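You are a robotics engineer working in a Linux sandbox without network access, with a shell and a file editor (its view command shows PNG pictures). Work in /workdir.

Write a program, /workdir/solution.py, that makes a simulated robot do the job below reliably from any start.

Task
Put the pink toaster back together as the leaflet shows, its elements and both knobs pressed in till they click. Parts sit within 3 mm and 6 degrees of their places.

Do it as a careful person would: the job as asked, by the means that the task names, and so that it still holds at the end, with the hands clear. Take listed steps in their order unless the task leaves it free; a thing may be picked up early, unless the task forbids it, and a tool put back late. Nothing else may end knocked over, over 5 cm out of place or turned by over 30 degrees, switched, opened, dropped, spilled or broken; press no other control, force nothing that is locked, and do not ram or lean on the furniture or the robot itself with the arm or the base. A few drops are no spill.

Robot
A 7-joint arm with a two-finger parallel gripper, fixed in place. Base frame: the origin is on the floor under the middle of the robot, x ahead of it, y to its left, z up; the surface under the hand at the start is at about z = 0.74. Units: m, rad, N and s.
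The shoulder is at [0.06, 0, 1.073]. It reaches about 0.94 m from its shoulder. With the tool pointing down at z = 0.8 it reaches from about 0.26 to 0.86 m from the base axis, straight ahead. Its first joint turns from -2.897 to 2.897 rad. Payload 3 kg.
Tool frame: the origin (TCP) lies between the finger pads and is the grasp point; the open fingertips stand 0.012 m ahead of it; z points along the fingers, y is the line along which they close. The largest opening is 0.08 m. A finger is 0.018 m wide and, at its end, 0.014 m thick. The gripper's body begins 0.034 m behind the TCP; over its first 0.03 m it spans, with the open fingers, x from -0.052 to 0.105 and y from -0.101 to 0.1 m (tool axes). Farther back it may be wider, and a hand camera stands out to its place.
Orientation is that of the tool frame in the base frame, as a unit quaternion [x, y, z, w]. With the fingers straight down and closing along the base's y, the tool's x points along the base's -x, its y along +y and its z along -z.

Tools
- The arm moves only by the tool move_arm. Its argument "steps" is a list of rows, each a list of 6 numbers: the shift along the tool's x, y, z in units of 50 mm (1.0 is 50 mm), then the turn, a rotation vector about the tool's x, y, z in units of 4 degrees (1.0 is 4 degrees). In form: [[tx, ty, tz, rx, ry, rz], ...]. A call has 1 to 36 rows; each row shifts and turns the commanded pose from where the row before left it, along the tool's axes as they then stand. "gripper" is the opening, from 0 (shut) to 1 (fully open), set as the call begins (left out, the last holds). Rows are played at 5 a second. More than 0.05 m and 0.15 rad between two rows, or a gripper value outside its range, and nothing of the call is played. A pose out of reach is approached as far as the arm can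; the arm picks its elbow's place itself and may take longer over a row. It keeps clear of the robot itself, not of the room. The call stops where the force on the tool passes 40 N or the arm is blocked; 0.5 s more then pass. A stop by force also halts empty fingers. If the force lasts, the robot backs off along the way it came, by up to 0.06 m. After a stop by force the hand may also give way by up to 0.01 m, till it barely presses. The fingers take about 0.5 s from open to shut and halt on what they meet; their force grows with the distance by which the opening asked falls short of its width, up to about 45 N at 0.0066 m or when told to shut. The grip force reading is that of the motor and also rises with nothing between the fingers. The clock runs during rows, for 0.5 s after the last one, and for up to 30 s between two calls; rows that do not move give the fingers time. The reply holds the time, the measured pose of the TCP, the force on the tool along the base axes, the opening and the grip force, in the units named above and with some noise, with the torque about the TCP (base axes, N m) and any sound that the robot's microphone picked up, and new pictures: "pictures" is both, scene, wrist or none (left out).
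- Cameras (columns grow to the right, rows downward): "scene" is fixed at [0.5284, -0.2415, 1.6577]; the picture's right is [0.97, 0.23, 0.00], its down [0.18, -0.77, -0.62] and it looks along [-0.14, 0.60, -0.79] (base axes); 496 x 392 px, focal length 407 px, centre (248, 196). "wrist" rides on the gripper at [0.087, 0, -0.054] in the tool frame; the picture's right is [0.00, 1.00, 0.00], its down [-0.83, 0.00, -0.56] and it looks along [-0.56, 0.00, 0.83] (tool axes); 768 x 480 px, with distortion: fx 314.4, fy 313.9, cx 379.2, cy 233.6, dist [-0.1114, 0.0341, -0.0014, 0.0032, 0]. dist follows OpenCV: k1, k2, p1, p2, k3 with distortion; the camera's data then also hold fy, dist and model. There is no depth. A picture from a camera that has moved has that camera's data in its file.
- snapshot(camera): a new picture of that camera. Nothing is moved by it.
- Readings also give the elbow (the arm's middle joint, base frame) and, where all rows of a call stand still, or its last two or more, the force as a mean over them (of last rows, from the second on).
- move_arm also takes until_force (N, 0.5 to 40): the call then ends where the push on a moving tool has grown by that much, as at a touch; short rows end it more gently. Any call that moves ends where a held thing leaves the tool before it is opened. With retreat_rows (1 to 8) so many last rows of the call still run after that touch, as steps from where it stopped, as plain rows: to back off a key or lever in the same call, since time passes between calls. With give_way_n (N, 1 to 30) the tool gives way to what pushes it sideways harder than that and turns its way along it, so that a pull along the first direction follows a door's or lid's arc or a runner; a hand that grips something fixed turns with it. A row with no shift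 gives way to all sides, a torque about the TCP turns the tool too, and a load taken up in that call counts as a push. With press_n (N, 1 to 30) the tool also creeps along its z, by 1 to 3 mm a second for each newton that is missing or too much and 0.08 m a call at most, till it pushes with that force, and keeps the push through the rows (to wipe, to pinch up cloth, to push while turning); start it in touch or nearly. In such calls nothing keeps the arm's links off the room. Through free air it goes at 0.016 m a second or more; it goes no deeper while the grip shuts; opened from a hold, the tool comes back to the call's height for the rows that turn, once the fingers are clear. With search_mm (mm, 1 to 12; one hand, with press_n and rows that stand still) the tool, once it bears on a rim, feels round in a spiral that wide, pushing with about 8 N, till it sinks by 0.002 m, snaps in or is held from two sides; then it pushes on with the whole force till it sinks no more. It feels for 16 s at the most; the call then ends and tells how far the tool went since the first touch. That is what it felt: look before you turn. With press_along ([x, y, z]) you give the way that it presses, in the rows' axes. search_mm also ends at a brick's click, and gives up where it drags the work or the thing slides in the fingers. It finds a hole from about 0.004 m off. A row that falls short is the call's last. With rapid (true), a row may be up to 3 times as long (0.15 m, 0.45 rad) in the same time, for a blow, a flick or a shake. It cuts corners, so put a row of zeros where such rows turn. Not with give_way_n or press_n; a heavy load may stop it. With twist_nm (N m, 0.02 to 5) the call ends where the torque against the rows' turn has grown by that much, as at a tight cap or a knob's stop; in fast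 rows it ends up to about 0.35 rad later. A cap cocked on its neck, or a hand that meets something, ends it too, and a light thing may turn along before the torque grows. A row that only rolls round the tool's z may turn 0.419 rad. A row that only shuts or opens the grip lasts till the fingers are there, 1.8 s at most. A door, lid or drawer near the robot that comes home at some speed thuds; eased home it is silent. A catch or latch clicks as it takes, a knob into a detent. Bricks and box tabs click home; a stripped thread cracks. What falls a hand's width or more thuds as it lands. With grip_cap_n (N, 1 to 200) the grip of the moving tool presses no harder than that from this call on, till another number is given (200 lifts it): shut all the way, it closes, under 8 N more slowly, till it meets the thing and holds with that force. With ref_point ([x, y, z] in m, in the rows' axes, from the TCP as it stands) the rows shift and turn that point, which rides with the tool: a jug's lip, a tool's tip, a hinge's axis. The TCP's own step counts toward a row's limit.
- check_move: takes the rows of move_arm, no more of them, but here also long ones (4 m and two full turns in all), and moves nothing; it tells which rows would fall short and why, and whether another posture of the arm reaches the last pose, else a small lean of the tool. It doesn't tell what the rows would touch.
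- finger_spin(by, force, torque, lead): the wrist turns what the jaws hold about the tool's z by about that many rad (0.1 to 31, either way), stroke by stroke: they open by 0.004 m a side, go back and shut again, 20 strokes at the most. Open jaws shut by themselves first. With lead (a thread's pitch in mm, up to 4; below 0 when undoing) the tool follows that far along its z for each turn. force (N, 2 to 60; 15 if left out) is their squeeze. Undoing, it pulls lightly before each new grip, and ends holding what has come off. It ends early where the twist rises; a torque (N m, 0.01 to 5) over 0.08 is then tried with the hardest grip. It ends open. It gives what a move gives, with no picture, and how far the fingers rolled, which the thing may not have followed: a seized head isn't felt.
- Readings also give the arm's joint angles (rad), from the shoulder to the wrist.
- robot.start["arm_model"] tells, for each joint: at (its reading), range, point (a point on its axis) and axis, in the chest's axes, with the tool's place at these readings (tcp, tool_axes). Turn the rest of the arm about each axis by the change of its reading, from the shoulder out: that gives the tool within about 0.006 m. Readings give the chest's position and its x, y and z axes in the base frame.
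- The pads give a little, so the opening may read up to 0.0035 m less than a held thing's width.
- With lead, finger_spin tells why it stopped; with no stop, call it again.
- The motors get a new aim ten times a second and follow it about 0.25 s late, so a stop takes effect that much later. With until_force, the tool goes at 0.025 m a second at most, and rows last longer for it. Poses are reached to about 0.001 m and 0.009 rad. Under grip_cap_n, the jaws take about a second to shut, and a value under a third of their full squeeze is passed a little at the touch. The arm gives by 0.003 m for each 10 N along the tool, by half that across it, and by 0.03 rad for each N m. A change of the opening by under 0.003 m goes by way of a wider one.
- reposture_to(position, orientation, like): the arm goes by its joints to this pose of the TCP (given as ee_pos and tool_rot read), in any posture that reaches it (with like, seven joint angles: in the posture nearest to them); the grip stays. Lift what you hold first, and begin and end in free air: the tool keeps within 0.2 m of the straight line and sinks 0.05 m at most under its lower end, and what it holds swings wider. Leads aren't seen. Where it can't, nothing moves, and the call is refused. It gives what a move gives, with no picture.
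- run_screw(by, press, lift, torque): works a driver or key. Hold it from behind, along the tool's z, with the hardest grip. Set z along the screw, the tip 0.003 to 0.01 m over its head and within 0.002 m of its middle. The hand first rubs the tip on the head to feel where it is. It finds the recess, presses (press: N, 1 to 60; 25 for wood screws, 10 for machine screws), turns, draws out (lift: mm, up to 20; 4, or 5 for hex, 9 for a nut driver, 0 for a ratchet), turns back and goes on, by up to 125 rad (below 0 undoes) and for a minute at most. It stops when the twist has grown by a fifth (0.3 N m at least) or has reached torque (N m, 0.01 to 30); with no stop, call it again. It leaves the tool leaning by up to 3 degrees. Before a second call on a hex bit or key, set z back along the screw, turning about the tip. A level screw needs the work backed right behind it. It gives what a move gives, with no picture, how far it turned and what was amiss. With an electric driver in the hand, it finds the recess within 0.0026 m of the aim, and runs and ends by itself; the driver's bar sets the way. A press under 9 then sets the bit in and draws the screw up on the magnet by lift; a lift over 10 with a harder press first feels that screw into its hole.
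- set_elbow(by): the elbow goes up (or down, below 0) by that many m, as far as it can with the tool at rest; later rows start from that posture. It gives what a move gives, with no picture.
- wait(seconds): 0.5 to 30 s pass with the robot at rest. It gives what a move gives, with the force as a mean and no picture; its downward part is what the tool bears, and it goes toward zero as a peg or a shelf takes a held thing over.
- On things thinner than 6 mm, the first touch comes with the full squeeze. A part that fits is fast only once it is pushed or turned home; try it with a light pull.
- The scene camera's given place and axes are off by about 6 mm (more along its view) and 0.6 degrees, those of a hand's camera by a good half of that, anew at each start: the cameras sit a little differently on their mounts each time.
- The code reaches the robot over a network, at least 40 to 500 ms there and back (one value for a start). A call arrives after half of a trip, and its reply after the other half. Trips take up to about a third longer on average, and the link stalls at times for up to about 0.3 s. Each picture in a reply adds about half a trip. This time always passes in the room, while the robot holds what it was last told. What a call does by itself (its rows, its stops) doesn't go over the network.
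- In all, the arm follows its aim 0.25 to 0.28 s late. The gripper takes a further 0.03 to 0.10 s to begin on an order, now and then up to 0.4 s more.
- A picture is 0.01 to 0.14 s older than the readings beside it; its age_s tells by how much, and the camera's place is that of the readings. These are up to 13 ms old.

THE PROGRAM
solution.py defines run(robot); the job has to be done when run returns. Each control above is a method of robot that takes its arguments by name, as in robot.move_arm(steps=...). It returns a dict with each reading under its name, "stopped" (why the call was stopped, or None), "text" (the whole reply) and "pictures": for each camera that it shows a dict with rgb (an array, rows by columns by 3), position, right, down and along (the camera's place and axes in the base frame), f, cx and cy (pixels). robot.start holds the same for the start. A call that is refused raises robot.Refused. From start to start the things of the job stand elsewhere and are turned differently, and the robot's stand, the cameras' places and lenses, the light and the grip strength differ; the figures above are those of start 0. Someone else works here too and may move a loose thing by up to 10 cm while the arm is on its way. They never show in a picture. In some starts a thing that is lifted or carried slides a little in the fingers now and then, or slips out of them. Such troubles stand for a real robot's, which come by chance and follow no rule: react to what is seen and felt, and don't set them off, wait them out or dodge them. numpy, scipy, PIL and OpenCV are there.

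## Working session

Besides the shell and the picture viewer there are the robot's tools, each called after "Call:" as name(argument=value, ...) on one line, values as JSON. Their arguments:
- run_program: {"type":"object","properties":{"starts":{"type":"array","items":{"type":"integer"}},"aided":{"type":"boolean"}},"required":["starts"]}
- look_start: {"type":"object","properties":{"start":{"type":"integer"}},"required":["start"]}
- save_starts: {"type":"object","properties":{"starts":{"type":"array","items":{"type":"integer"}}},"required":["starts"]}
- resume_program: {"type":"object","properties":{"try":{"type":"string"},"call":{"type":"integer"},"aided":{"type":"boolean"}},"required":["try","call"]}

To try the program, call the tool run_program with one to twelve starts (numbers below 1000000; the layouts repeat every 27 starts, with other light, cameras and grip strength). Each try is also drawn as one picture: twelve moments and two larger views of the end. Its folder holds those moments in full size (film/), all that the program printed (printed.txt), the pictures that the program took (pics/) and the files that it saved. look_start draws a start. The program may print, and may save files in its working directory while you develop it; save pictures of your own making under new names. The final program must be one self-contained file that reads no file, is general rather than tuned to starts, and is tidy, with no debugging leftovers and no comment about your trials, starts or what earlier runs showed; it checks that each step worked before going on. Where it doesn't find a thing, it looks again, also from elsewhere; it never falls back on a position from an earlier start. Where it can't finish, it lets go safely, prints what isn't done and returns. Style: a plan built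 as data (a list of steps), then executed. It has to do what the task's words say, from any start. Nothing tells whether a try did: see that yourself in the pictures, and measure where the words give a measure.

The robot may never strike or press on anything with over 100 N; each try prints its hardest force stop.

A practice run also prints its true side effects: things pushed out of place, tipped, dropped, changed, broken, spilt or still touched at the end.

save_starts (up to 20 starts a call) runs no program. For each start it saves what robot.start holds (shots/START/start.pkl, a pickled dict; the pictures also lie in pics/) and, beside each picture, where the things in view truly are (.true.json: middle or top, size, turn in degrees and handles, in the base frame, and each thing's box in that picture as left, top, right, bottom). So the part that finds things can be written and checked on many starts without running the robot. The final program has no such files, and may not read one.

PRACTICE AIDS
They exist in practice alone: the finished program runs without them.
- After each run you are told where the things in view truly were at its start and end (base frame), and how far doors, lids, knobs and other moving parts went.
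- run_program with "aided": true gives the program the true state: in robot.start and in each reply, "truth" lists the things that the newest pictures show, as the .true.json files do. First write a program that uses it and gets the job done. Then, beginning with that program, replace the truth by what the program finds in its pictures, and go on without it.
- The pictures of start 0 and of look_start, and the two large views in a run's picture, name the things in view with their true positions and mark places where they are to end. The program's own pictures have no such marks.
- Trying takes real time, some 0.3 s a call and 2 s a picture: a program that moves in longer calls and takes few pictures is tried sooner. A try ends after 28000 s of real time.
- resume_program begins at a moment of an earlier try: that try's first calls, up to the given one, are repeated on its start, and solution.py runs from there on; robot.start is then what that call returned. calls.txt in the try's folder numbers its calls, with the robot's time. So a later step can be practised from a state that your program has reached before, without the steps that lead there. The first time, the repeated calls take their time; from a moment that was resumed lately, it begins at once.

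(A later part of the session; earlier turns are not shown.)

Call:
run_program(starts=[533,535,528,514,527,513], aided=true)

```text
start 533: the program ran to its end; ended at 899 s after 585 calls; force stops 0; side effects: none; picture: runs/026_start533/film.png
truly, at the start (base frame, m): copper spring middle [0.226, 0.585, 0.767], turned -164.0 degrees; bread carriage middle [0.429, 0.101, 0.773], turned -45.0 degrees; wire guard middle [0.548, 0.18, 0.79], turned 45.0 degrees; wire guard middle [0.653, 0.033, 0.753], turned 178.0 degrees; pink toaster shell middle [0.098, 0.656, 0.817], turned -45.0 degrees; crumb tray middle [-0.015, 0.574, 0.762], turned 45.0 degrees; heating element middle [0.44, 0.288, 0.801], turned 45.0 degrees; heating element middle [0.47, 0.258, 0.801], turned 45.0 degrees; heating element middle [0.501, 0.227, 0.801], turned 45.0 degrees; red lever knob middle [0.329, 0.23, 0.762], turned -66.0 degrees; cream dial middle [0.106, 0.462, 0.761], turned -71.0 degrees; toaster leaflet middle [0.672, 0.339, 0.873], turned -45.0 degrees; toaster parts board middle [0.274, 0.38, 0.754], turned -45.0 degrees
truly, at the end (base frame, m): copper spring middle [0.371, 0.345, 0.805], turned 142.0 degrees; bread carriage middle [0.358, 0.387, 0.832], turned -45.0 degrees; wire guard middle [0.339, 0.435, 0.82], turned 135.0 degrees; wire guard middle [0.309, 0.406, 0.82], turned 135.0 degrees; pink toaster shell middle [0.329, 0.415, 0.847], turned -45.0 degrees; crumb tray middle [0.315, 0.4, 0.77], turned -45.0 degrees; heating element middle [0.321, 0.423, 0.832], turned 135.0 degrees; heating element middle [0.351, 0.453, 0.832], turned 135.0 degrees; red lever knob middle [0.423, 0.322, 0.847], turned -80.0 degrees; cream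 dial middle [0.22, 0.494, 0.791], turned -11.0 degrees; toaster base middle [0.309, 0.426, 0.81], turned -45.0 degrees; toaster parts board middle [0.274, 0.38, 0.754], turned -45.0 degrees
truly, parts that move: top dresser drawer slides from 0 (shut) to 475 (open) mm: 0 at the start, 0 to 0 on the way, 0 at the end; pink mailer front wall turns from 90 (shut) to 0 (open) degrees: -0.1 at the start, -0.1 to -0.1 on the way, -0.1 at the end; pink mailer left front ear turns from 90 (shut) to 0 (open) degrees: -0.1 at the start, -0.1 to -0.1 on the way, -0.1 at the end; pink mailer right front ear turns from 90 (shut) to 0 (open) degrees: -0.2 at the start, -0.2 to -0.2 on the way, -0.2 at the end
lever knob: the knob is not where it was
The toaster is together.

start 535: the program ran to its end; ended at 931 s after 579 calls; force stops 0; side effects: none; picture: runs/026_start535/film.png
truly, at the start (base frame, m): copper spring middle [0.365, 0.41, 0.767], turned -90.0 degrees; copper spring middle [0.621, 0.302, 0.755], turned 126.0 degrees; bread carriage middle [0.375, -0.132, 0.773], turned -90.0 degrees; wire guard middle [0.515, -0.16, 0.79], turned 0.0 degrees; wire guard middle [0.421, -0.329, 0.753], turned -32.0 degrees; pink toaster shell middle [0.647, 0.498, 0.813], turned 92.0 degrees; crumb tray middle [0.395, 0.517, 0.762], turned 0.0 degrees; heating element middle [0.515, -0.007, 0.801], turned 0.0 degrees; heating element middle [0.515, -0.05, 0.801], turned 0.0 degrees; heating element middle [0.515, -0.093, 0.801], turned 0.0 degrees; red lever knob middle [0.333, 0.297, 0.762], turned -40.0 degrees; cream dial middle [0.365, 0.368, 0.761], turned -87.0 degrees; toaster leaflet middle [0.715, -0.135, 0.873], turned -90.0 degrees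; toaster base middle [0.52, 0.183, 0.81], turned -90.0 degrees; toaster parts board middle [0.462, 0.175, 0.754], turned -90.0 degrees
truly, at the end (base frame, m): bread carriage middle [0.527, 0.12, 0.832], turned -90.0 degrees; wire guard middle [0.548, 0.168, 0.82], turned 90.0 degrees; wire guard middle [0.506, 0.168, 0.82], turned -90.0 degrees; pink toaster shell middle [0.528, 0.159, 0.847], turned -90.0 degrees; crumb tray middle [0.506, 0.159, 0.77], turned -90.0 degrees; heating element middle [0.527, 0.172, 0.832], turned 90.0 degrees; heating element middle [0.569, 0.172, 0.832], turned 90.0 degrees; cream dial middle [0.505, 0.294, 0.791], turned -102.0 degrees; toaster base middle [0.52, 0.182, 0.81], turned -90.0 degrees; toaster parts board middle [0.462, 0.175, 0.754], turned -90.0 degrees
truly, parts that move: top dresser drawer slides from 0 (shut) to 475 (open) mm: 0 at the start, 0 to 0 on the way, 0 at the end; pink mailer front wall turns from 90 (shut) to 0 (open) degrees: -0.2 at the start, -0.2 to -0.2 on the way, -0.2 at the end; pink mailer left front ear turns from 90 (shut) to 0 (open) degrees: 0.2 at the start, 0.2 to 0.2 on the way, 0.2 at the end
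carriage: the carriage slipped out of the fingers
front guard: the guard slipped out of the fingers
The toaster is together.

start 528: the program ran to its end; ended at 817 s after 480 calls; force stops 0; side effects: none; picture: runs/026_start528/film.png
truly, at the start (base frame, m): copper spring middle [0.354, 0.348, 0.767], turned 116.0 degrees; copper spring middle [0.627, 0.322, 0.755], turned 92.0 degrees; bread carriage middle [0.375, -0.082, 0.773], turned -90.0 degrees; wire guard middle [0.515, -0.11, 0.79], turned 0.0 degrees; wire guard middle [0.516, -0.277, 0.784], turned 84.0 degrees; pink toaster shell middle [0.533, 0.545, 0.817], turned -90.0 degrees; crumb tray middle [0.395, 0.567, 0.762], turned 0.0 degrees; heating element middle [0.515, 0.043, 0.801], turned 0.0 degrees; heating element middle [0.515, 0.0, 0.801], turned 0.0 degrees; heating element middle [0.515, -0.043, 0.801], turned 0.0 degrees; red lever knob middle [0.507, 0.398, 0.762], turned -97.0 degrees; cream dial middle [0.337, 0.229, 0.761], turned -38.0 degrees; toaster leaflet middle [0.722, -0.043, 0.873], turned -90.0 degrees; toaster parts board middle [0.462, 0.225, 0.754], turned -90.0 degrees; toaster base middle [0.52, 0.233, 0.81], turned -90.0 degrees
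truly, at the end (base frame, m): bread carriage middle [0.527, 0.17, 0.832], turned -90.0 degrees; wire guard middle [0.548, 0.217, 0.82], turned 90.0 degrees; wire guard middle [0.507, 0.217, 0.82], turned -90.0 degrees; pink toaster shell middle [0.528, 0.209, 0.847], turned -90.0 degrees; crumb tray middle [0.506, 0.209, 0.77], turned -90.0 degrees; heating element middle [0.527, 0.222, 0.832], turned 90.0 degrees; heating element middle [0.569, 0.222, 0.832], turned 90.0 degrees; red lever knob middle [0.527, 0.079, 0.847], turned 68.0 degrees; cream dial middle [0.505, 0.344, 0.791], turned -69.0 degrees; toaster base middle [0.52, 0.232, 0.81], turned -90.0 degrees; toaster parts board middle [0.462, 0.225, 0.754], turned -90.0 degrees
truly, parts that move: top dresser drawer slides from 0 (shut) to 475 (open) mm: 0 at the start, 0 to 0 on the way, 0 at the end; pink mailer front wall turns from 90 (shut) to 0 (open) degrees: -0.5 at the start, -0.5 to -0.5 on the way, -0.5 at the end; pink mailer left front ear turns from 90 (shut) to 0 (open) degrees: -0 at the start, -0 to -0 on the way, -0 at the end
The toaster is together.

start 514: the program ran to its end; ended at 1266 s after 748 calls; force stops 0; side effects: none; picture: runs/026_start514/film.png
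truly, at the start (base frame, m): copper spring middle [0.193, 0.846, 0.747], turned -47.0 degrees; copper spring middle [0.134, 0.513, 0.767], turned 160.0 degrees; bread carriage middle [0.429, 0.242, 0.773], turned -45.0 degrees; wire guard middle [0.548, 0.322, 0.79], turned 45.0 degrees; wire guard middle [0.669, 0.194, 0.753], turned -68.0 degrees; pink toaster shell middle [0.098, 0.798, 0.817], turned -45.0 degrees; crumb tray middle [-0.015, 0.716, 0.762], turned 45.0 degrees; heating element middle [0.44, 0.43, 0.801], turned 45.0 degrees; heating element middle [0.47, 0.399, 0.801], turned 45.0 degrees; heating element middle [0.501, 0.369, 0.801], turned 45.0 degrees; red lever knob middle [0.168, 0.459, 0.762], turned 179.0 degrees; cream dial middle [0.294, 0.731, 0.749], turned 36.0 degrees
truly, at the end (base frame, m): bread carriage middle [0.359, 0.528, 0.832], turned -45.0 degrees; wire guard middle [0.339, 0.578, 0.82], turned 135.0 degrees; wire guard middle [0.309, 0.547, 0.82], turned -45.0 degrees; pink toaster shell middle [0.33, 0.556, 0.847], turned -45.0 degrees; crumb tray middle [0.316, 0.541, 0.77], turned -45.0 degrees; heating element middle [0.322, 0.565, 0.832], turned 136.0 degrees; heating element middle [0.352, 0.595, 0.832], turned 135.0 degrees; red lever knob middle [0.423, 0.464, 0.847], turned 149.0 degrees; cream dial middle [0.22, 0.636, 0.791], turned 33.0 degrees; toaster base middle [0.309, 0.567, 0.81], turned -45.0 degrees; toaster parts board middle [0.274, 0.521, 0.754], turned -45.0 degrees
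truly, parts that move: top dresser drawer slides from 0 (shut) to 475 (open) mm: 0 at the start, 0 to 0 on the way, 0 at the end; second dresser drawer slides from 0 (shut) to 475 (open) mm: 0 at the start, 0 to 0 on the way, 0 at the end; pink mailer front wall turns from 90 (shut) to 0 (open) degrees: -0.5 at the start, -0.5 to -0.5 on the way, -0.5 at the end; pink mailer left front ear turns from 90 (shut) to 0 (open) degrees: -0.1 at the start, -0.1 to -0.1 on the way, -0.1 at the end
front spring: the spring is not where it was
front spring: the spring slipped out of the fingers
carriage: the carriage slipped out of the fingers
The toaster is together.

start 527: the program ran to its end; ended at 971 s after 521 calls; force stops 0; side effects: none; picture: runs/026_start527/film.png
truly, at the start (base frame, m): copper spring middle [0.205, 0.602, 0.767], turned 166.0 degrees; bread carriage middle [0.571, 0.242, 0.773], turned -45.0 degrees; wire guard middle [0.799, 0.201, 0.778], turned -174.0 degrees; wire guard middle [0.739, 0.272, 0.79], turned 45.0 degrees; pink toaster shell middle [0.239, 0.798, 0.817], turned -45.0 degrees; crumb tray middle [0.126, 0.716, 0.762], turned 45.0 degrees; heating element middle [0.582, 0.43, 0.801], turned 45.0 degrees; heating element middle [0.612, 0.399, 0.801], turned 45.0 degrees; heating element middle [0.642, 0.369, 0.801], turned 45.0 degrees; red lever knob middle [0.347, 0.411, 0.762], turned -148.0 degrees; cream dial middle [0.149, 0.589, 0.761], turned 47.0 degrees; toaster parts board middle [0.415, 0.521, 0.754], turned -45.0 degrees; toaster base middle [0.451, 0.567, 0.81], turned -45.0 degrees
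truly, at the end (base frame, m): wire guard middle [0.481, 0.577, 0.82], turned 135.0 degrees; pink toaster shell middle [0.473, 0.556, 0.847], turned -45.0 degrees; crumb tray middle [0.456, 0.542, 0.77], turned -45.0 degrees; heating element middle [0.463, 0.565, 0.832], turned 135.0 degrees; heating element middle [0.493, 0.595, 0.832], turned 135.0 degrees; red lever knob middle [0.564, 0.463, 0.847], turned -177.0 degrees; cream dial middle [0.361, 0.636, 0.791], turned 44.0 degrees; toaster base middle [0.451, 0.567, 0.81], turned -45.0 degrees; toaster parts board middle [0.415, 0.521, 0.754], turned -45.0 degrees
truly, parts that move: top dresser drawer slides from 0 (shut) to 475 (open) mm: 0 at the start, 0 to 0 on the way, 0 at the end; pink mailer front wall turns from 90 (shut) to 0 (open) degrees: -0 at the start, -0 to -0 on the way, -0 at the end; pink mailer left front ear turns from 90 (shut) to 0 (open) degrees: 0 at the start, 0 to 0 on the way, 0 at the end; pink mailer right front ear turns from 90 (shut) to 0 (open) degrees: -0.1 at the start, -0.1 to -0.1 on the way, -0.1 at the end
The toaster is together.

start 513: the program ran to its end; ended at 877 s after 531 calls; force stops 0; side effects: none; picture: runs/026_start513/film.png
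truly, at the start (base frame, m): copper spring middle [0.284, 0.753, 0.755], turned 110.0 degrees; copper spring middle [0.214, 0.562, 0.767], turned 152.0 degrees; bread carriage middle [0.5, 0.172, 0.773], turned -45.0 degrees; wire guard middle [0.619, 0.251, 0.79], turned 45.0 degrees; wire guard middle [0.727, 0.146, 0.778], turned 78.0 degrees; pink toaster shell middle [0.168, 0.727, 0.817], turned -45.0 degrees; crumb tray middle [0.055, 0.645, 0.762], turned 45.0 degrees; heating element middle [0.511, 0.359, 0.801], turned 45.0 degrees; heating element middle [0.541, 0.329, 0.801], turned 45.0 degrees; heating element middle [0.572, 0.298, 0.801], turned 45.0 degrees; red lever knob middle [0.331, 0.705, 0.753], turned -19.0 degrees; cream dial middle [0.212, 0.411, 0.761], turned 27.0 degrees
truly, at the end (base frame, m): bread carriage middle [0.429, 0.457, 0.832], turned -45.0 degrees; wire guard middle [0.41, 0.507, 0.82], turned 135.0 degrees; wire guard middle [0.38, 0.476, 0.82], turned 135.0 degrees; pink toaster shell middle [0.4, 0.485, 0.847], turned -45.0 degrees; crumb tray middle [0.386, 0.471, 0.77], turned -45.0 degrees; heating element middle [0.392, 0.494, 0.832], turned 135.0 degrees; heating element middle [0.422, 0.524, 0.832], turned 135.0 degrees; heating element middle [0.363, 0.464, 0.832], turned 135.0 degrees; red lever knob middle [0.493, 0.392, 0.847], turned -26.0 degrees; cream dial middle [0.291, 0.565, 0.791], turned 177.0 degrees; toaster base middle [0.38, 0.497, 0.81], turned -45.0 degrees; toaster parts board middle [0.344, 0.45, 0.754], turned -45.0 degrees
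truly, parts that move: pink mailer front wall turns from 90 (shut) to 0 (open) degrees: -0.1 at the start, -0.1 to -0.1 on the way, -0.1 at the end; pink mailer left front ear turns from 90 (shut) to 0 (open) degrees: 0.5 at the start, 0.5 to 0.5 on the way, 0.5 at the end
The toaster is together.
```

```bash
cd /workdir && cat p/e_parts.py p/f_bench.py
```

```text
# ------------------------------------------------------------------- parts

@dataclass(eq=False)
class Grasp:
    """The tool's pose in the part's frame, the width held and the opening on the way in.

    Some grasps only serve to shift or turn a part, not to seat it. For a flat one, the fingertips feel for the ground.
    """
    pose: np.ndarray
    width: float
    opening: float
    cost: float = 0.0
    seats: bool = True
    flat: bool = False


@dataclass(eq=False)
class Kind:
    """A kind of part. Its rests are the ways it can stand or lie, each nearer upright than the next.

    One that cannot stand by itself has props, which are poses in which it leans on the toaster.
    It is searched for on a grid of the given cell; a fit may stray from a rest by about the lift
    and the tilt, and counts from the least score on. The squeeze caps the grip, in N.
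    """
    shape: Shape
    count: int
    rests: list
    symmetry: int
    grasps: list
    cell: float
    lift: float
    tilt: float
    least: float
    squeeze: float = 200
    reversible: bool = False
    finish: Finish = None
    shows_held: bool = False
    props: tuple = ()

    def likenesses(self):
        """The turns that leave a part of this kind looking the same."""
        over = shift(*self.shape.middle) @ turn('x', 180) @ shift(*-self.shape.middle)
        return [flip @ spin for flip in [np.eye(4), over][:1 + self.reversible] for spin in spins(self.symmetry)]

    def mixups(self):
        """Shifts and turns of a long part under which many of its edges fall on one another."""
        along, middle = np.eye(3)[np.argmax(self.shape.size)], self.shape.middle
        about, over = (shift(*middle) @ turn(axis, 180) @ shift(*-middle) for axis in 'zy')
        if self.shape is ELEMENT:
            return [flip @ shift(x, 0, z) for flip in (np.eye(4), over @ shift(z=-2.6))
                    for x, z in itertools.product((-12, -6, 0, 6, 12), (-14, -7, 0, 7, 14))]
        return [*(shift(*along * way) for way in range(-40, 41, 4) if way), shift(y=-24), shift(y=24),
                *(about @ shift(*along * way) for way in range(-20, 21, 4) if self.symmetry == 1)]

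    def guesses(self, views, area, floors, keep):
        """Rough poses of such a part on any of the floors: a list for each way it can rest."""
        spots = self.finish.spots(views, area, max(floors) + 5, self.shape.size[0], keep) if self.finish else []
        for rest in self.rests[:1] + self.rests[:0:-1]:
            period = 360 if rest[2, 2] < .9 else 1 if self.symmetry == ROUND else 360 / self.symmetry
            places = [(around(spot, 15), 1) for spot in spots]
            if rest is UPRIGHT or not spots:
                places.append((area, self.count if spots else keep))
            yield [guess for (place, count), floor in itertools.product(places, floors)
                   for guess in search(self.shape, views, shift(z=floor) @ rest, place, period, self.cell, count)]

    def resemblance(self, views, pose, others):
        """How far the views show the kind's finish inside its outline, from 0 to about 1."""
        if self.shape is ELEMENT:
            return MICA.share(views, apply(pose, ELEMENT_RIM), others) / .9
        if not self.finish:
            return 1
        inside = apply(pose, self.shape.middle + .75 * (self.shape.skin(4) - self.shape.middle))
        return min(1, self.finish.share(views, inside, others) / .8)


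@dataclass(eq=False)
class Part:
    """One part on the bench, and how often the fingers have closed on nothing where it seems to be."""
    kind: Kind
    pose: np.ndarray
    fitted: bool = False
    misses: int = 0

    @property
    def middle(self):
        return apply(self.pose, self.kind.shape.middle)

    @property
    def straight(self):
        """The pose that the fingers go by: they come straight down over the top of an element that leans."""
        lean = np.degrees(np.arctan2(self.pose[2, 1], self.pose[2, 2]))
        if self.kind is not ELEMENTS or abs(lean) > 33:
            return self.pose
        return self.pose @ shift(z=90) @ turn('x', -lean) @ shift(z=-90)


def tipped(shape, axis, degrees=90):
    """The pose of a shape turned over and put back on the ground."""
    pose = turn(axis, degrees) @ shift(*-shape.middle)
    return shift(z=-apply(pose, shape.skin(2))[:, 2].min()) @ pose


def lying_grasps(shape, above):
    """Grasps that shift a round part while it lies, across it or from end to end, so far above its axis.

    The dearer ones are for tight places: off the middle, askew and with little room to spare.
    """
    width, _, length = shape.size
    lengthwise = shift(*shape.middle) @ turn('x', 90)
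    grasps = [Grasp(hand_at((-above, 0, length / 2), 0, lean), width, width + 14, 1) for lean in (90, 66, 56, 120, 135)]
    for heading, lean in itertools.product((0, 180), (0, 25, -25)):
        grasps += [Grasp(lengthwise @ hand_at((aside, 0, above + extra), heading, lean), length, length + spare,
                         3 + extra + abs(aside) / 2 + abs(lean) / 10 + (14 - spare) / 2)
                   for aside, extra, spare in ((0, 0, 14), (0, 2, 7), (-6, 3, 7), (6, 3, 7))]
    for aside, skew, lean in itertools.product((-.45 * length, 0, .45 * length), (0, -18, 18), (90, 66, 114)):
        grasps.append(Grasp(shift(z=length / 2 + aside) @ turn('x', skew) @ hand_at((-above, 0, 0), 0, lean),
                            width, width + 7 + abs(skew) / 2, 6 + abs(aside) / 5 + abs(skew) / 6))
    return [replace(grasp, seats=False) for grasp in grasps]


def tab_grasp(heading, slope):
    """A pinch across the tab of an element that lies flat, with the fingers sloping toward the tab's end."""
    tip = apply(turn('x', slope), (0, -9, -12.4))
    corner = np.array((0, 37 + 3.5 * np.tan(np.radians(slope)), 3.5))
    return Grasp(inv(ELEMENT_FLAT) @ hand_at(corner - tip, heading, slope if heading == 90 else -slope),
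                 48, 60, (45 - slope) / 20, seats=False, flat=True)


UPRIGHT, ROUND = np.eye(4), 24
GUARD_FLAT, ELEMENT_FLAT = tipped(GUARD, 'x'), tipped(ELEMENT, 'x')
MICA, ELEMENT_RIM = Finish(.2, .3, .06), np.array([(x, 0, z) for x, z, *_ in loop(-68, 68, 17, 97, 0)])

SPRINGS = Kind(
    SPRING, 2, [UPRIGHT, tipped(SPRING, 'y')], ROUND,
    [*(Grasp(hand_at((-lean / 10, 0, 28), 0, lean), 15, 32, abs(lean) / 20) for lean in (0, 15, 25, 33, -30, -45)),
     Grasp(hand_at((-10.5, 0, 20), 0, 45), 15, 32, 4), Grasp(hand_at((-10.5, 0, 23), 0, 37), 15, 32, 4),
     *lying_grasps(SPRING, 10)],
    cell=1.25, lift=.5, tilt=.5, least=.24, squeeze=20, reversible=True, finish=Finish(.68, .6, .06))

CARRIAGES = Kind(
    CARRIAGE, 1, [shift(z=5)], 1,
    [Grasp(hand_at((0, y, 20.5), heading), 20, 36, y > 0) for y in (-17.5, 17.5) for heading in (90, 270)],
    cell=2.5, lift=4, tilt=3, least=.42, shows_held=True)

GUARDS = Kind(
    GUARD, 2, [UPRIGHT, tipped(GUARD, 'y'), GUARD_FLAT], 2,
    [*(Grasp(hand_at((0, 12, z), heading), 2.5, 11, z - 73) for heading in (0, 180) for z in (73, 76)),
     *(Grasp(hand_at((-20, 0, 74), heading, lean), 26.5, 44, seats=False) for heading, lean in ((0, 45), (180, -45))),
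     *(Grasp(inv(GUARD_FLAT) @ turn('z', heading) @ hand_at((x + aside, 0, z), 0, lean), 76, 80,
             cost + abs(aside) / 20 + z / 30, seats=False)
       for x, lean, cost in ((20, -45, 0), (20, -36, 2), (-20, 34, 2), (0, 0, 0), (0, 20, 1), (0, -20, 1))
       for heading, aside, z in itertools.product((0, 180), (-25, 0, 25), (23, 29)))],
    cell=1.5, lift=3, tilt=5, least=.4, shows_held=True)

ELEMENTS = Kind(
    ELEMENT, 3, [UPRIGHT, ELEMENT_FLAT], 2,
    [*(Grasp(hand_at((x, 0, z), 0), 3, 16, abs(x) / 15 + z - 93) for x in (0, -14, 14) for z in (93, 98)),
     *(tab_grasp(*way) for way in ((270, 45), (270, 25), (270, 0), (90, 0), (90, 25)))],
    cell=1.5, lift=1.5, tilt=6, least=.2,
    props=(shift(11.7, -61, BASE_Z) @ turn('x', -17), shift(-5, 61, BASE_Z) @ turn('x', 17)))

SHELLS = Kind(
    SHELL, 1, [UPRIGHT], 1,
    [Grasp(turn('z', heading) @ hand_at((-x, 0, 127), 0, lean), 16, 26, cost)
     for heading in (0, 180) for x, lean, cost in ((0, 0, 0), (10, 20, 1), (30, 20, 2), (35, 27, 3), (32, 34, 3))],
    cell=2.5, lift=4, tilt=5, least=.4, shows_held=True)

TRAYS = Kind(
    TRAY, 1, [UPRIGHT], 1,
    [Grasp(hand_at((0, -14.5, 17), 90), 36, 50), Grasp(hand_at((0, -18.5, 19), 90, 28), 36, 50, 3),
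     Grasp(hand_at((0, -14.5, 17), 270), 36, 50, 3, seats=False)],
    cell=2, lift=.5, tilt=1.5, least=.42)


def button_kind(shape, least, finish):
    """The kind of the knob or of the dial."""
    width = shape.size[0]
    return Kind(
        shape, 1, [UPRIGHT, tipped(shape, 'y')], ROUND,
        [Grasp(hand_at((-5, 0, 18), 0, 27), width, width + 16),
         Grasp(hand_at((-6, 0, 20), 0, 36), width, width + 16, 3),
         *(Grasp(hand_at((0, 0, z), 0, lean), width, width + 16, abs(lean) / 20, False)
           for z, lean in ((16, 0), (19, -25), (19, -45))), *lying_grasps(shape, 5)],
        cell=1.5, lift=.5, tilt=.5, least=least, finish=finish)


KNOBS, DIALS = button_kind(KNOB, .3, Finish(1.15, .17)), button_kind(DIAL, .27, Finish(.03, .13))
KINDS = [SHELLS, ELEMENTS, GUARDS, CARRIAGES, TRAYS, KNOBS, DIALS, SPRINGS]


# --------------------------------------------------------------- the bench

GROUND = [(TABLE, UPRIGHT), (BOARD, UPRIGHT)]
FIXTURES = [(HOLDERS, UPRIGHT), (PEGS, UPRIGHT), (ROOM, UPRIGHT)]
WHOLE_TABLE = (-520, 600, -215, 240)
RACK_SLOTS = [shift(x, -12.4) @ turn('z', 90) for x in (193.5, 236.5, 279.5)]


def nearest(views, shape, pose):
    """The few nearest views that have a good part of a shape in them."""
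    views = [view for view in views if view.sees(apply(pose, shape.skin(30))).mean() > .4]
    return sorted(views, key=lambda view: norm(view.pose[:3, 3] - apply(pose, shape.middle)))[:4]


class Bench:
    """What is known to stand where, and what pictures show of it. At a mirage the fingers found nothing."""

    def __init__(self):
        self.parts, self.mirages = [], []

    def things(self, *but):
        return [(BASE, UPRIGHT), *((part.kind.shape, part.pose) for part in self.parts if part not in but)]

    def loose(self, kind=None):
        return [part for part in self.parts if not part.fitted and kind in (None, part.kind)]

    def small(self):
        return [part for part in self.loose() if part.kind.finish]

    def missing(self, kind):
        return kind.count - sum(part.kind is kind for part in self.parts)

    def note_miss(self, part):
        part.misses += 1
        if part.misses > 2:
            self.parts.remove(part)
            self.mirages.append(part)

    def fit(self, kind, views, guess, *but):
        """The pose and score of a part near the guess, in the nearest views that have it."""
        middle = apply(guess, kind.shape.middle)
        others = [(shape, pose) for shape, pose in self.things(*but) if norm(apply(pose, shape.middle) - middle) < 260]
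        others += [(HOLDERS, UPRIGHT)] * (kind is ELEMENTS)
        views = nearest(views, kind.shape, guess)
        if not views:
            return guess, 0.0
        freedom, starts = (5, 5, kind.lift, kind.tilt, kind.tilt, 4), [guess]
        if kind.tilt > 4:
            for height, lean in itertools.product((0, kind.shape.high[2]), (-7.5, -4, 4, 7.5)):
                starts.append(guess @ shift(z=height) @ turn('x', lean) @ shift(z=-height))
        pose, _ = best(refine(kind.shape, views, start, freedom, (4, 3, 2)) for start in starts)

        def rated(start, *windows):
            found, edges = refine(kind.shape, views, start, freedom, windows, others)
            return found, edges * kind.resemblance(views, found, others)

        pose, score = rated(pose, 2, 1.5, 1, 1)
        for _ in range(3 if not kind.finish and score > .6 * kind.least else 0):
            other, _ = best(rated(pose @ mixup, 2) for mixup in kind.mixups())
            other, merit = rated(other, 2, 1.5, 1, 1)
            if merit < score + .005:
                break
            pose, score = other, merit
        return pose, score

    def shows(self, part, views):
        """Whether the views show the part where it is thought to be."""
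        kind, others = part.kind, self.things(part)
        pose, score = refine(kind.shape, views, part.pose, (2, 2, 1, 1, 1, 1.5), (3, 2, 1.5, 1), others)
        near = norm(apply(pose, kind.shape.middle) - part.middle) < 3.5
        return near and score * (kind.resemblance(views, pose, others) if kind.finish else 1) > .7 * kind.least

    def has_twin(self, kind, pose, *but):
        known = [part for part in self.parts + self.mirages if part not in but]
        return any(norm(part.middle - apply(pose, kind.shape.middle)) < 14 for part in known)

    def crowds(self, kind, pose, *but):
        """Whether a part that stood there would reach into another."""
        return gaps(apply(pose, kind.shape.skin(4)), self.things(*but)).min() < -.5

    def has_room(self, kind, pose, *but):
        """Whether a part could be there: on the ground, and inside no other."""
        points = apply(pose, kind.shape.skin(8))
        solid = [(shape if shape is BASE else shape.hull(), place) for shape, place in self.things(*but)]
        free = gaps(points, solid).min() > -1 and not self.has_twin(kind, pose, *but)
        return free and -6 < gaps(points, GROUND).min() < 10.5

    def sightings(self, kind, views, area, keep, *but):
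        """Where the views may show a part of the kind: a list of poses and scores for each way it can rest."""
        bare = [view.without(self.things(*but), 1) for view in views]
        for guesses in [RACK_SLOTS] if kind is ELEMENTS else kind.guesses(bare, area, (0, TABLE_Z), keep):
            fits = [self.fit(kind, views, guess, *but) for guess in guesses if self.has_room(kind, guess, *but)]
            yield [(pose, score) for pose, score in fits if self.has_room(kind, pose, *but)]

    def bears(self, kind, pose):
        """Whether a part could have come to rest there, on the ground or on other things."""
        gap = gaps(apply(pose, kind.shape.skin(4)), GROUND + FIXTURES + self.things()).min()
        return -6 < gap < 6 and not self.has_twin(kind, pose)

    def lean(self, kind, views, guess, tilts):
        """The pose and score of a part that may be tilted against the guess, either way by about one of the tilts."""
        about, views = shift(*apply(guess, kind.shape.middle)), nearest(views, kind.shape, guess)
        starts = [about @ twist(np.radians((0, 0, 0, *tilt, 0))) @ inv(about) @ guess
                  for tilt in itertools.product(tilts, repeat=2)]
        if not views:
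            return guess, 0.0
        return best(refine(kind.shape, views, start, (8, 8, 10, 8, 8, 5), (4, 3)) for start in starts)

    def speckle(self, view, busy):
        """A map that is high where the view is as grainy as an element and low where it is not, off the busy kinds."""
        known = [(ROOM, UPRIGHT), *((part.kind.shape, part.pose) for part in self.parts if part.kind in busy)]
        likeness = (cv2.erode(view.grain, np.ones((5, 5))) / MICA.grain).clip(0, 1) ** 2
        return (2 * likeness - 1) * view.without(known, 3).usable

    def fallen(self, kind, views, area):
        """Where the views may show a part that has dropped, perhaps onto other things or against them."""
        if kind is ELEMENTS:
            fits = []
            for busy in ((ELEMENTS, GUARDS), (ELEMENTS,)):
                guesses = outlines(ELEMENT, views, [self.speckle(view, busy) for view in views], area)
                rough = sorted((self.lean(kind, views, guess, (0,)) for guess in guesses), key=lambda fit: -fit[1])
                fits += [self.fit(kind, views, guess) for guess in [*guesses[:2], *(pose for pose, _ in rough[:3])]]
            return [(pose, score) for pose, score in fits if self.bears(kind, pose)]
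        guesses = []
        for floor in Relief(GROUND + FIXTURES + self.things()).levels(area) if kind.finish else (-6, 10, 25, 40):
            bare = [view.without(self.things(), 1, floor + 8) for view in views]
            guesses += sum(kind.guesses(bare, area, [floor], 3), [])
        if not kind.finish:
            guesses.sort(key=lambda guess: -self.lean(kind, views, guess, (0,))[1])
            guesses = [self.lean(kind, views, guess, range(-24, 25, 8))[0] for guess in guesses[:8]]
        fits = [self.fit(kind, views, guess) for guess in guesses if self.bears(kind, guess)]
        return [(pose, score) for pose, score in fits if self.bears(kind, pose)]
```

View /workdir/runs/026_start535/film.png

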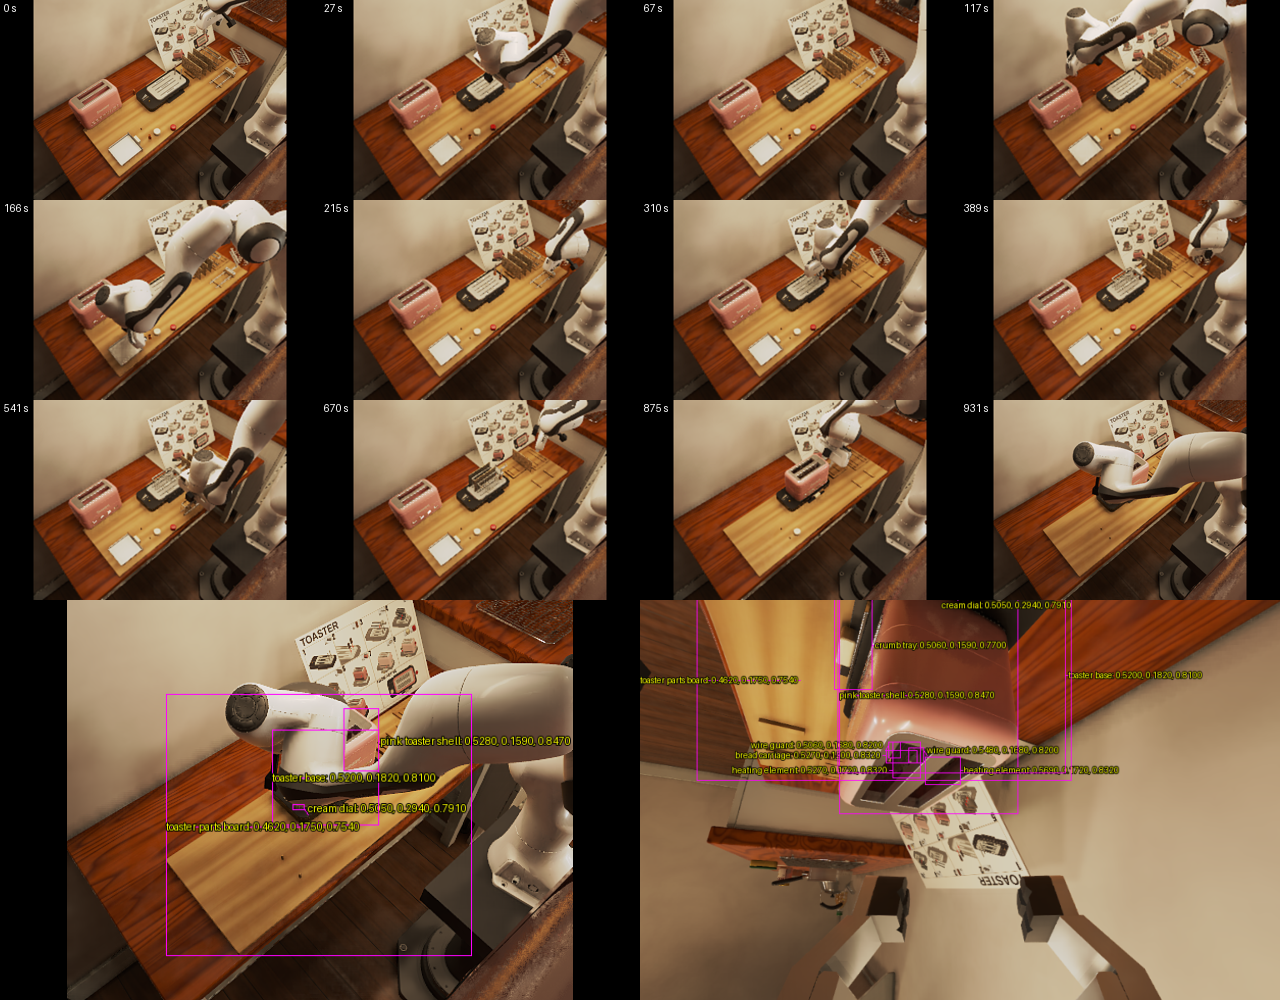

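```bash
cd /workdir && cat p/h_scout.py p/j_fitter.py p/k_run.py | head -330
```

```text
# ------------------------------------------------------------ finding parts

BASE_VIEWS = [(15, 0, 250, 90, 85), (-130, 20, 225, 90, 65), (160, 20, 225, 90, 65),
              (15, 0, 260, 40, 35), (0, -90, 225, 180, 72), (0, 50, 225, 195, 52)]


class Scout:
    """Keeps the bench up to date from pictures."""

    def __init__(self, guide):
        self.guide, self.arm, self.bench = guide, guide.arm, guide.bench

    def sight_base(self):
        """The base's rough pose from the scene camera, with the arm moved out of the way if need be."""
        picture = self.arm.robot.start['pictures']['scene']
        for aside in ((330, 0), (250, -250), (250, 250), None):
            view = View(picture, camera_pose(picture))
            guesses = search(BASE, [view], shift(z=BOARD_HEIGHT), (-400, 1000, -700, 900), 360, 3.5, 5, barred=())
            pose, score = best(refine(BASE, [view], guess, (20, 20, 3, 1, 1, 5), (4, 3, 3)) for guess in guesses)
            if score > .38:
                return shift(*pose[:2, 3], BOARD_HEIGHT) @ turn('z', yaw_of(pose))
            if aside:
                above = shift(z=max(0, 1100 - self.arm.aim[2, 3])) @ self.arm.aim
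                self.arm.move(above, *self.arm.sweep(above, hand_at((*aside, 1100), 0)), rest=2)
                picture = self.arm.robot.snapshot(camera='scene')['pictures']['scene']
        raise Setback('the base is not to be seen')

    def find_base(self):
        """Makes the base's frame the working frame, and learns how the hand camera sits."""
        self.arm.work_in(self.sight_base())
        views, poses, guess = [], [], UPRIGHT
        for x, y, distance, heading, elevation in BASE_VIEWS:
            goal = self.arm.facing(apply(guess, (x, y, PLATE_Z)), distance, heading, elevation)
            if not self.guide.reaches(goal):
                continue
            self.guide.travel(goal, opening=80)
            view = self.arm.look()
            guesses = search(BASE, [view], UPRIGHT, around(guess[:2, 3], 60), keep=2)
            pose, score = best(refine(BASE, [view], pose, (10, 10, 10, 1, 1, 2)) for pose in guesses)
            if score > .5:
                views, poses, guess = views + [view], poses + [pose], shift(*pose[:2, 3])
        if len(views) < 3:
            raise Setback('the base is not where the scene camera shows it')
        base, self.arm.mount, _ = calibrate(views, poses)
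        base = shift(*base[:3, 3]) @ turn('z', yaw_of(base))
        self.arm.work_in(self.arm.frame @ base)
        for view in views:
            view.pose = inv(base) @ view.pose
        return views

    def sightlines(self, points, view):
        """Which of the points a view shows well."""
        eye = view.pose[:3, 3]
        steep = unit(eye - points)[:, 2] > .6
        near = norm(eye - points, axis=1) < 420
        return view.sees(points) & steep & near & ~hidden(points, eye, self.bench.things())

    def cover(self, views, area, height, times):
        """Takes pictures till all of the area that is in reach has been seen so many times at that height."""
        points = np.array(list(itertools.product(np.arange(*area[:2], 25), np.arange(*area[2:], 25), [height])))
        points = points[norm((points - self.arm.shoulder)[:, :2], axis=1) < 900]
        points = points[TABLE.distance(points * (1, 1, 0)) < 15]
        points = points[gaps(points, [(ROOM, UPRIGHT), *self.bench.things()]).min(0) > 6]
        wanted = times - sum(self.sightlines(points, view) for view in views) + np.zeros(len(points))
        for _ in range(14):
            open_points = points[wanted > 0]
            near = norm(open_points[:, None] - open_points, axis=2) < 90
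            if near.sum(1).max(initial=0) < 3:
                break
            worth = near.sum(1) - norm(open_points - self.arm.aim[:3, 3], axis=1) / 25
            group = open_points[near[worth.argmax()]]
            earlier = [view for view in views if self.sightlines(group, view).mean() > .5]
            new = self.guide.view(group, 280 - height / 2, earlier, floor=170)
            seen = self.sightlines(points, new[0]) if new else np.zeros(len(points), bool)
            if not (seen & (wanted > 0)).any():
                wanted[(points[:, None] == group).all(2).any(1)] = 0
            views += new
            wanted -= seen

    def survey(self, area=WHOLE_TABLE, views=(), kinds=KINDS):
        """Looks over an area for whatever is missing, then again wherever it could still be hidden."""
        views = list(views)
        self.cover(views, area, 5, 2)
        for again in (False, True):
            for kind in kinds:
                if self.bench.missing(kind) and again:
                    self.cover(views, area, kind.shape.high[2] * .8 - 12, 3)
                if self.bench.missing(kind):
                    by_rest = self.bench.sightings(kind, views, area, 3 + 2 * kind.count)
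                    self.collect(kind, [sum(by_rest, [])] if kind.finish else by_rest, self.bench.has_room)
        return views

    def collect(self, kind, groups, plausible):
        """Adds the missing parts of a kind from groups of sightings; doubtful ones get a closer look."""
        doubtful = []
        for sightings in groups:
            for pose, score in sorted(sightings, key=lambda fit: -fit[1]):
                if score < kind.least + .07:
                    doubtful.append((pose, score))
                elif self.bench.missing(kind) and plausible(kind, pose):
                    self.bench.parts.append(Part(kind, pose))
            if not self.bench.missing(kind):
                return
        for pose, score in sorted(doubtful, key=lambda fit: -fit[1])[:3]:
            if self.bench.missing(kind) and score > kind.least - .1 and plausible(kind, pose):
                self.bench.parts.append(Part(kind, pose))
                self.inspect(self.bench.parts[-1])

    def close_views(self, shape, pose, but):
        """Two pictures of a shape from different sides."""
        views = []
        for _ in range(2):
            views += self.guide.view(apply(pose, shape.skin(30)), 150 + .55 * norm(shape.size), views, but)
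        return views

    def inspect(self, part):
        """Measures a loose part from close by; it is struck off the bench if it is not there."""
        kind, views = part.kind, self.close_views(part.kind.shape, part.pose, [part])
        fits = [self.bench.fit(kind, views, part.pose, part)]
        if fits[0][1] < kind.least + .12 or kind is ELEMENTS:
            fits += sum(self.bench.sightings(kind, views, around(part.middle, 35), 1, part), [])
        pose, score = best(fits)
        if score <= kind.least or self.bench.has_twin(kind, pose, part):
            self.bench.parts.remove(part)
            return False
        part.pose = pose
        return True

    def seek(self, kind, area):
        """Looks for a missing part in the area, on the ground and on top of other things, then everywhere."""
        missing = self.bench.missing(kind)
        for area in dict.fromkeys((area, WHOLE_TABLE)):
            if self.bench.missing(kind) == missing:
                views = self.survey(area, kinds=[kind])
            if self.bench.missing(kind) == missing:
                self.cover(views, area, 50, 3)
                self.collect(kind, [self.bench.fallen(kind, views, area)], self.bench.bears)

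    def follow_base(self, *but):
        """Measures the toaster again, and moves the working frame along if it has been pushed."""
        fitted = [(part.kind.shape, part.pose) for part in self.bench.parts if part.fitted and not part.kind.finish]
        views, fits = self.close_views(BASE, UPRIGHT, [part for part in self.bench.parts if part.fitted]), []
        for shape, pose in [(BASE, UPRIGHT), *fitted]:
            others = [thing for thing in self.bench.things() if thing[1] is not pose]
            found, score = refine(shape, views, pose, (6, 6, .1, .01, .01, 3), (6, 4, 3, 2, 1.5, 1, 1), others)
            fits.append((found @ inv(pose), score))
        moved, score = best(fits)
        if score > .45 and norm(apply(moved, BASE.skin(60)) - BASE.skin(60), axis=1).max() > 2:
            self.arm.work_in(self.arm.frame @ moved)
            for part in self.bench.loose():
                part.pose = part.pose if part in but else inv(moved) @ part.pose

    def locate(self, part):
        """The part, freshly measured."""
        if not self.inspect(part):
            self.seek(part.kind, around(part.middle, 130))
            raise Setback(f'the {part.kind.shape.name} is not where it was')
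        return part

    def recheck(self, point):
        """Measures again the tall loose parts near a point, which may have been moved."""
        for part in self.bench.loose(SHELLS) + self.bench.loose(GUARDS):
            if norm((part.middle - point)[:2]) < 250 and not self.inspect(part):
                self.seek(part.kind, around(part.middle, 130))

    def verify(self, part):
        """Makes sure from where the hand is, or else from elsewhere, that the part has not been moved."""
        if not self.bench.shows(part, [self.arm.look()]):
            before, here = part.middle, self.arm.aim
            if norm(self.locate(part).middle - before) > 2.5:
                raise Setback(f'the {part.kind.shape.name} has been moved')
            self.guide.travel(here)


# ------------------------------------------------------------ fitting parts

DOWN = (0, 0, -1)


@dataclass(eq=False)
class Step:
    """A part and its seat. Distances are counted from the seat, back along the way in:
    the hand slows down at the first, the part meets its guide at the second and is let go at the third.
    A zone to clear is one in which the knob or the dial must not be left standing."""
    label: str
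    kind: Kind
    seat: np.ndarray
    slow: float
    entry: float
    release: float = 0
    clicks: bool = False
    way: tuple = DOWN
    clear: Shape = None

    def back(self, distance):
        return shift(*-distance * np.array(self.way, float))

    def short(self, part):
        """How far a part still is from the seat, along the way in."""
        return (apply(self.seat, self.kind.shape.middle) - part.middle) @ self.way

    def holds(self, part):
        """Whether a part that needs no click already sits in the seat."""
        near = norm(apply(self.seat, self.kind.shape.middle) - part.middle) < 5
        return near and abs(self.short(part)) < 2.5 and not self.clicks


class Fitter:
    """Carries out the steps, and puts right what goes wrong on the way."""

    def __init__(self, robot):
        self.arm, self.bench = Arm(robot), Bench()
        self.guide = Guide(self.arm, self.bench)
        self.scout, self.planner = Scout(self.guide), Planner(self.guide)
        self.taken_from = None

    def take(self, transfer):
        """Grips the part and lifts it."""
        part, grasp, pick, guide = transfer.part, transfer.grasp, transfer.pick, self.guide
        name = part.kind.shape.name
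        guide.unwind()
        guide.travel(shift(z=HOVER) @ pick, opening=grasp.opening)
        self.scout.verify(part)
        guide.go(opening=grasp.opening, rest=2)
        guide.settle(shift(z=24) @ pick)
        if guide.creep((0, 0, -24)) > 2.5:
            raise Setback(f'the fingers met something beside the {name}')
        if grasp.flat:
            guide.creep((0, 0, -6), step=1)
            guide.go(self.arm.pose, rest=1)
        elif part.kind is ELEMENTS:
            pick = shift(*apply(part.pose, (0, 0, 6)) - apply(part.straight, (0, 0, 6))) @ pick
            guide.go(pick, step=4, rest=1)
        self.arm.grip(0, grip_cap_n=part.kind.squeeze)
        if not max(1, grasp.width - 3.5) < self.arm.opening < grasp.width + 2:
            self.arm.grip(grasp.opening)
            self.bench.note_miss(part)
            raise Setback(f'the fingers did not close on the {name}')
        self.taken_from, error = pick @ inv(grasp.pose), untwist(inv(self.arm.pose) @ pick)
        guide.held, guide.hold = part, twist(error * (1, 0, 1, 0, 1, 0)) @ inv(grasp.pose)
        guide.go(shift(z=20) @ self.arm.aim, step=5)

    def let_go(self, way_out):
        """Takes the load off the part, opens the fingers and backs away."""
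        self.guide.held = None
        self.arm.move(self.arm.pose, rest=1)
        self.arm.grip(self.arm.opening + 9)
        self.guide.go(way_out @ self.arm.aim, step=8)

    def aim_for(self, pose):
        """The tool's pose that brings the part, as it is now held, to the given one."""
        return pose @ inv(self.guide.hold)

    def lower(self, pose):
        """Brings the held part down toward a pose till it touches, and tells how far above the pose it then is."""
        self.guide.travel(shift(z=25) @ self.aim_for(pose))
        self.check_hold()
        self.guide.creep((0, 0, -19))
        self.guide.creep((0, 0, -10), step=1.5)
        return (self.guide.held.pose - pose)[2, 3]

    def put_back(self):
        if self.lower(self.taken_from) > 4 and self.guide.held.kind is ELEMENTS:
            self.feel_for_opening(DOWN)
        self.let_go(shift(z=40))

    def park(self, part, avoid=()):
        """Puts a part on a free place, if there is a way to."""
        transfer = self.planner.parking(part, avoid)
        if not transfer:
            return False
        self.take(transfer)
        if self.lower(transfer.goal) > 9:
            self.put_back()
            for other in self.bench.small():
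                self.scout.inspect(other)
            self.scout.survey(around(transfer.goal[:3, 3], 150))
            raise Setback(f'the place for the {part.kind.shape.name} is not free')
        self.let_go(shift(*-40 * self.arm.pose[:3, 2]) if transfer.grasp.flat else shift(z=40))
        if not self.bench.shows(part, [self.arm.look()]):
            self.scout.locate(part)
        return True

    def clear_away(self, part, avoid=()):
        """Parks a part outside the room to avoid, or else first a small one that takes up the place for it."""
        if self.park(self.scout.locate(part), avoid):
            return
        small = [other for other in self.bench.small() if other is not part]
        if transfer := self.planner.parking(part, avoid, small):
            place = (part.kind.shape.hull(), transfer.goal)
            if self.park(self.scout.locate(intruder(small, [place])), [*avoid, place]):
                return
        raise Setback(f'the {part.kind.shape.name} is in the way and cannot be moved')

    def advance(self, step, distance, pace, force=7):
        """Goes on till the part is so far from its seat or touches; tells how far it then is."""
        self.guide.creep((step.short(self.guide.held) - distance) * np.array(step.way, float), pace, force)
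        return step.short(self.guide.held)

    def clicked(self):
        return self.arm.heard.rfind('snap') > self.arm.heard.rfind('pop')

    def check_hold(self):
        """Learns how the part has slid in the fingers, where the camera can tell."""
        guide, kind = self.guide, self.guide.held.kind
        if kind.shows_held:
            hold, score = refine_hold(kind.shape, self.arm.look(), self.arm.pose, guide.hold)
            slides = apply(hold, kind.shape.skin(30)) - apply(guide.hold, kind.shape.skin(30))
            if score > kind.least and norm(slides, axis=1).max() > 2.5:
                guide.hold = hold

    def feel_for_opening(self, way):
        self.guide.go(rest=10, press_n=12, search_mm=3, press_along=list(way @ self.arm.pose[:3, :3]))

    def slide_in(self, step):
        """Slides the held part along its guide, and tells whether it came to where it is let go."""
        for _ in range(3):
            if self.advance(step, max(step.entry - 5, step.release - 2), 1.5) < step.entry - 3:
                break
            self.feel_for_opening(step.way)
        return self.advance(step, step.release - 2, 1.5 if step.entry < 20 else 4) < step.release + 2.5

    def press_in(self, step):
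        """Presses the held part, harder each time, and tells whether it clicked."""
        for force in (7, 7, 14, 25):
            if not self.clicked():
                self.advance(step, -6, 1.5, force)
            if not self.clicked() and force < 20:
```

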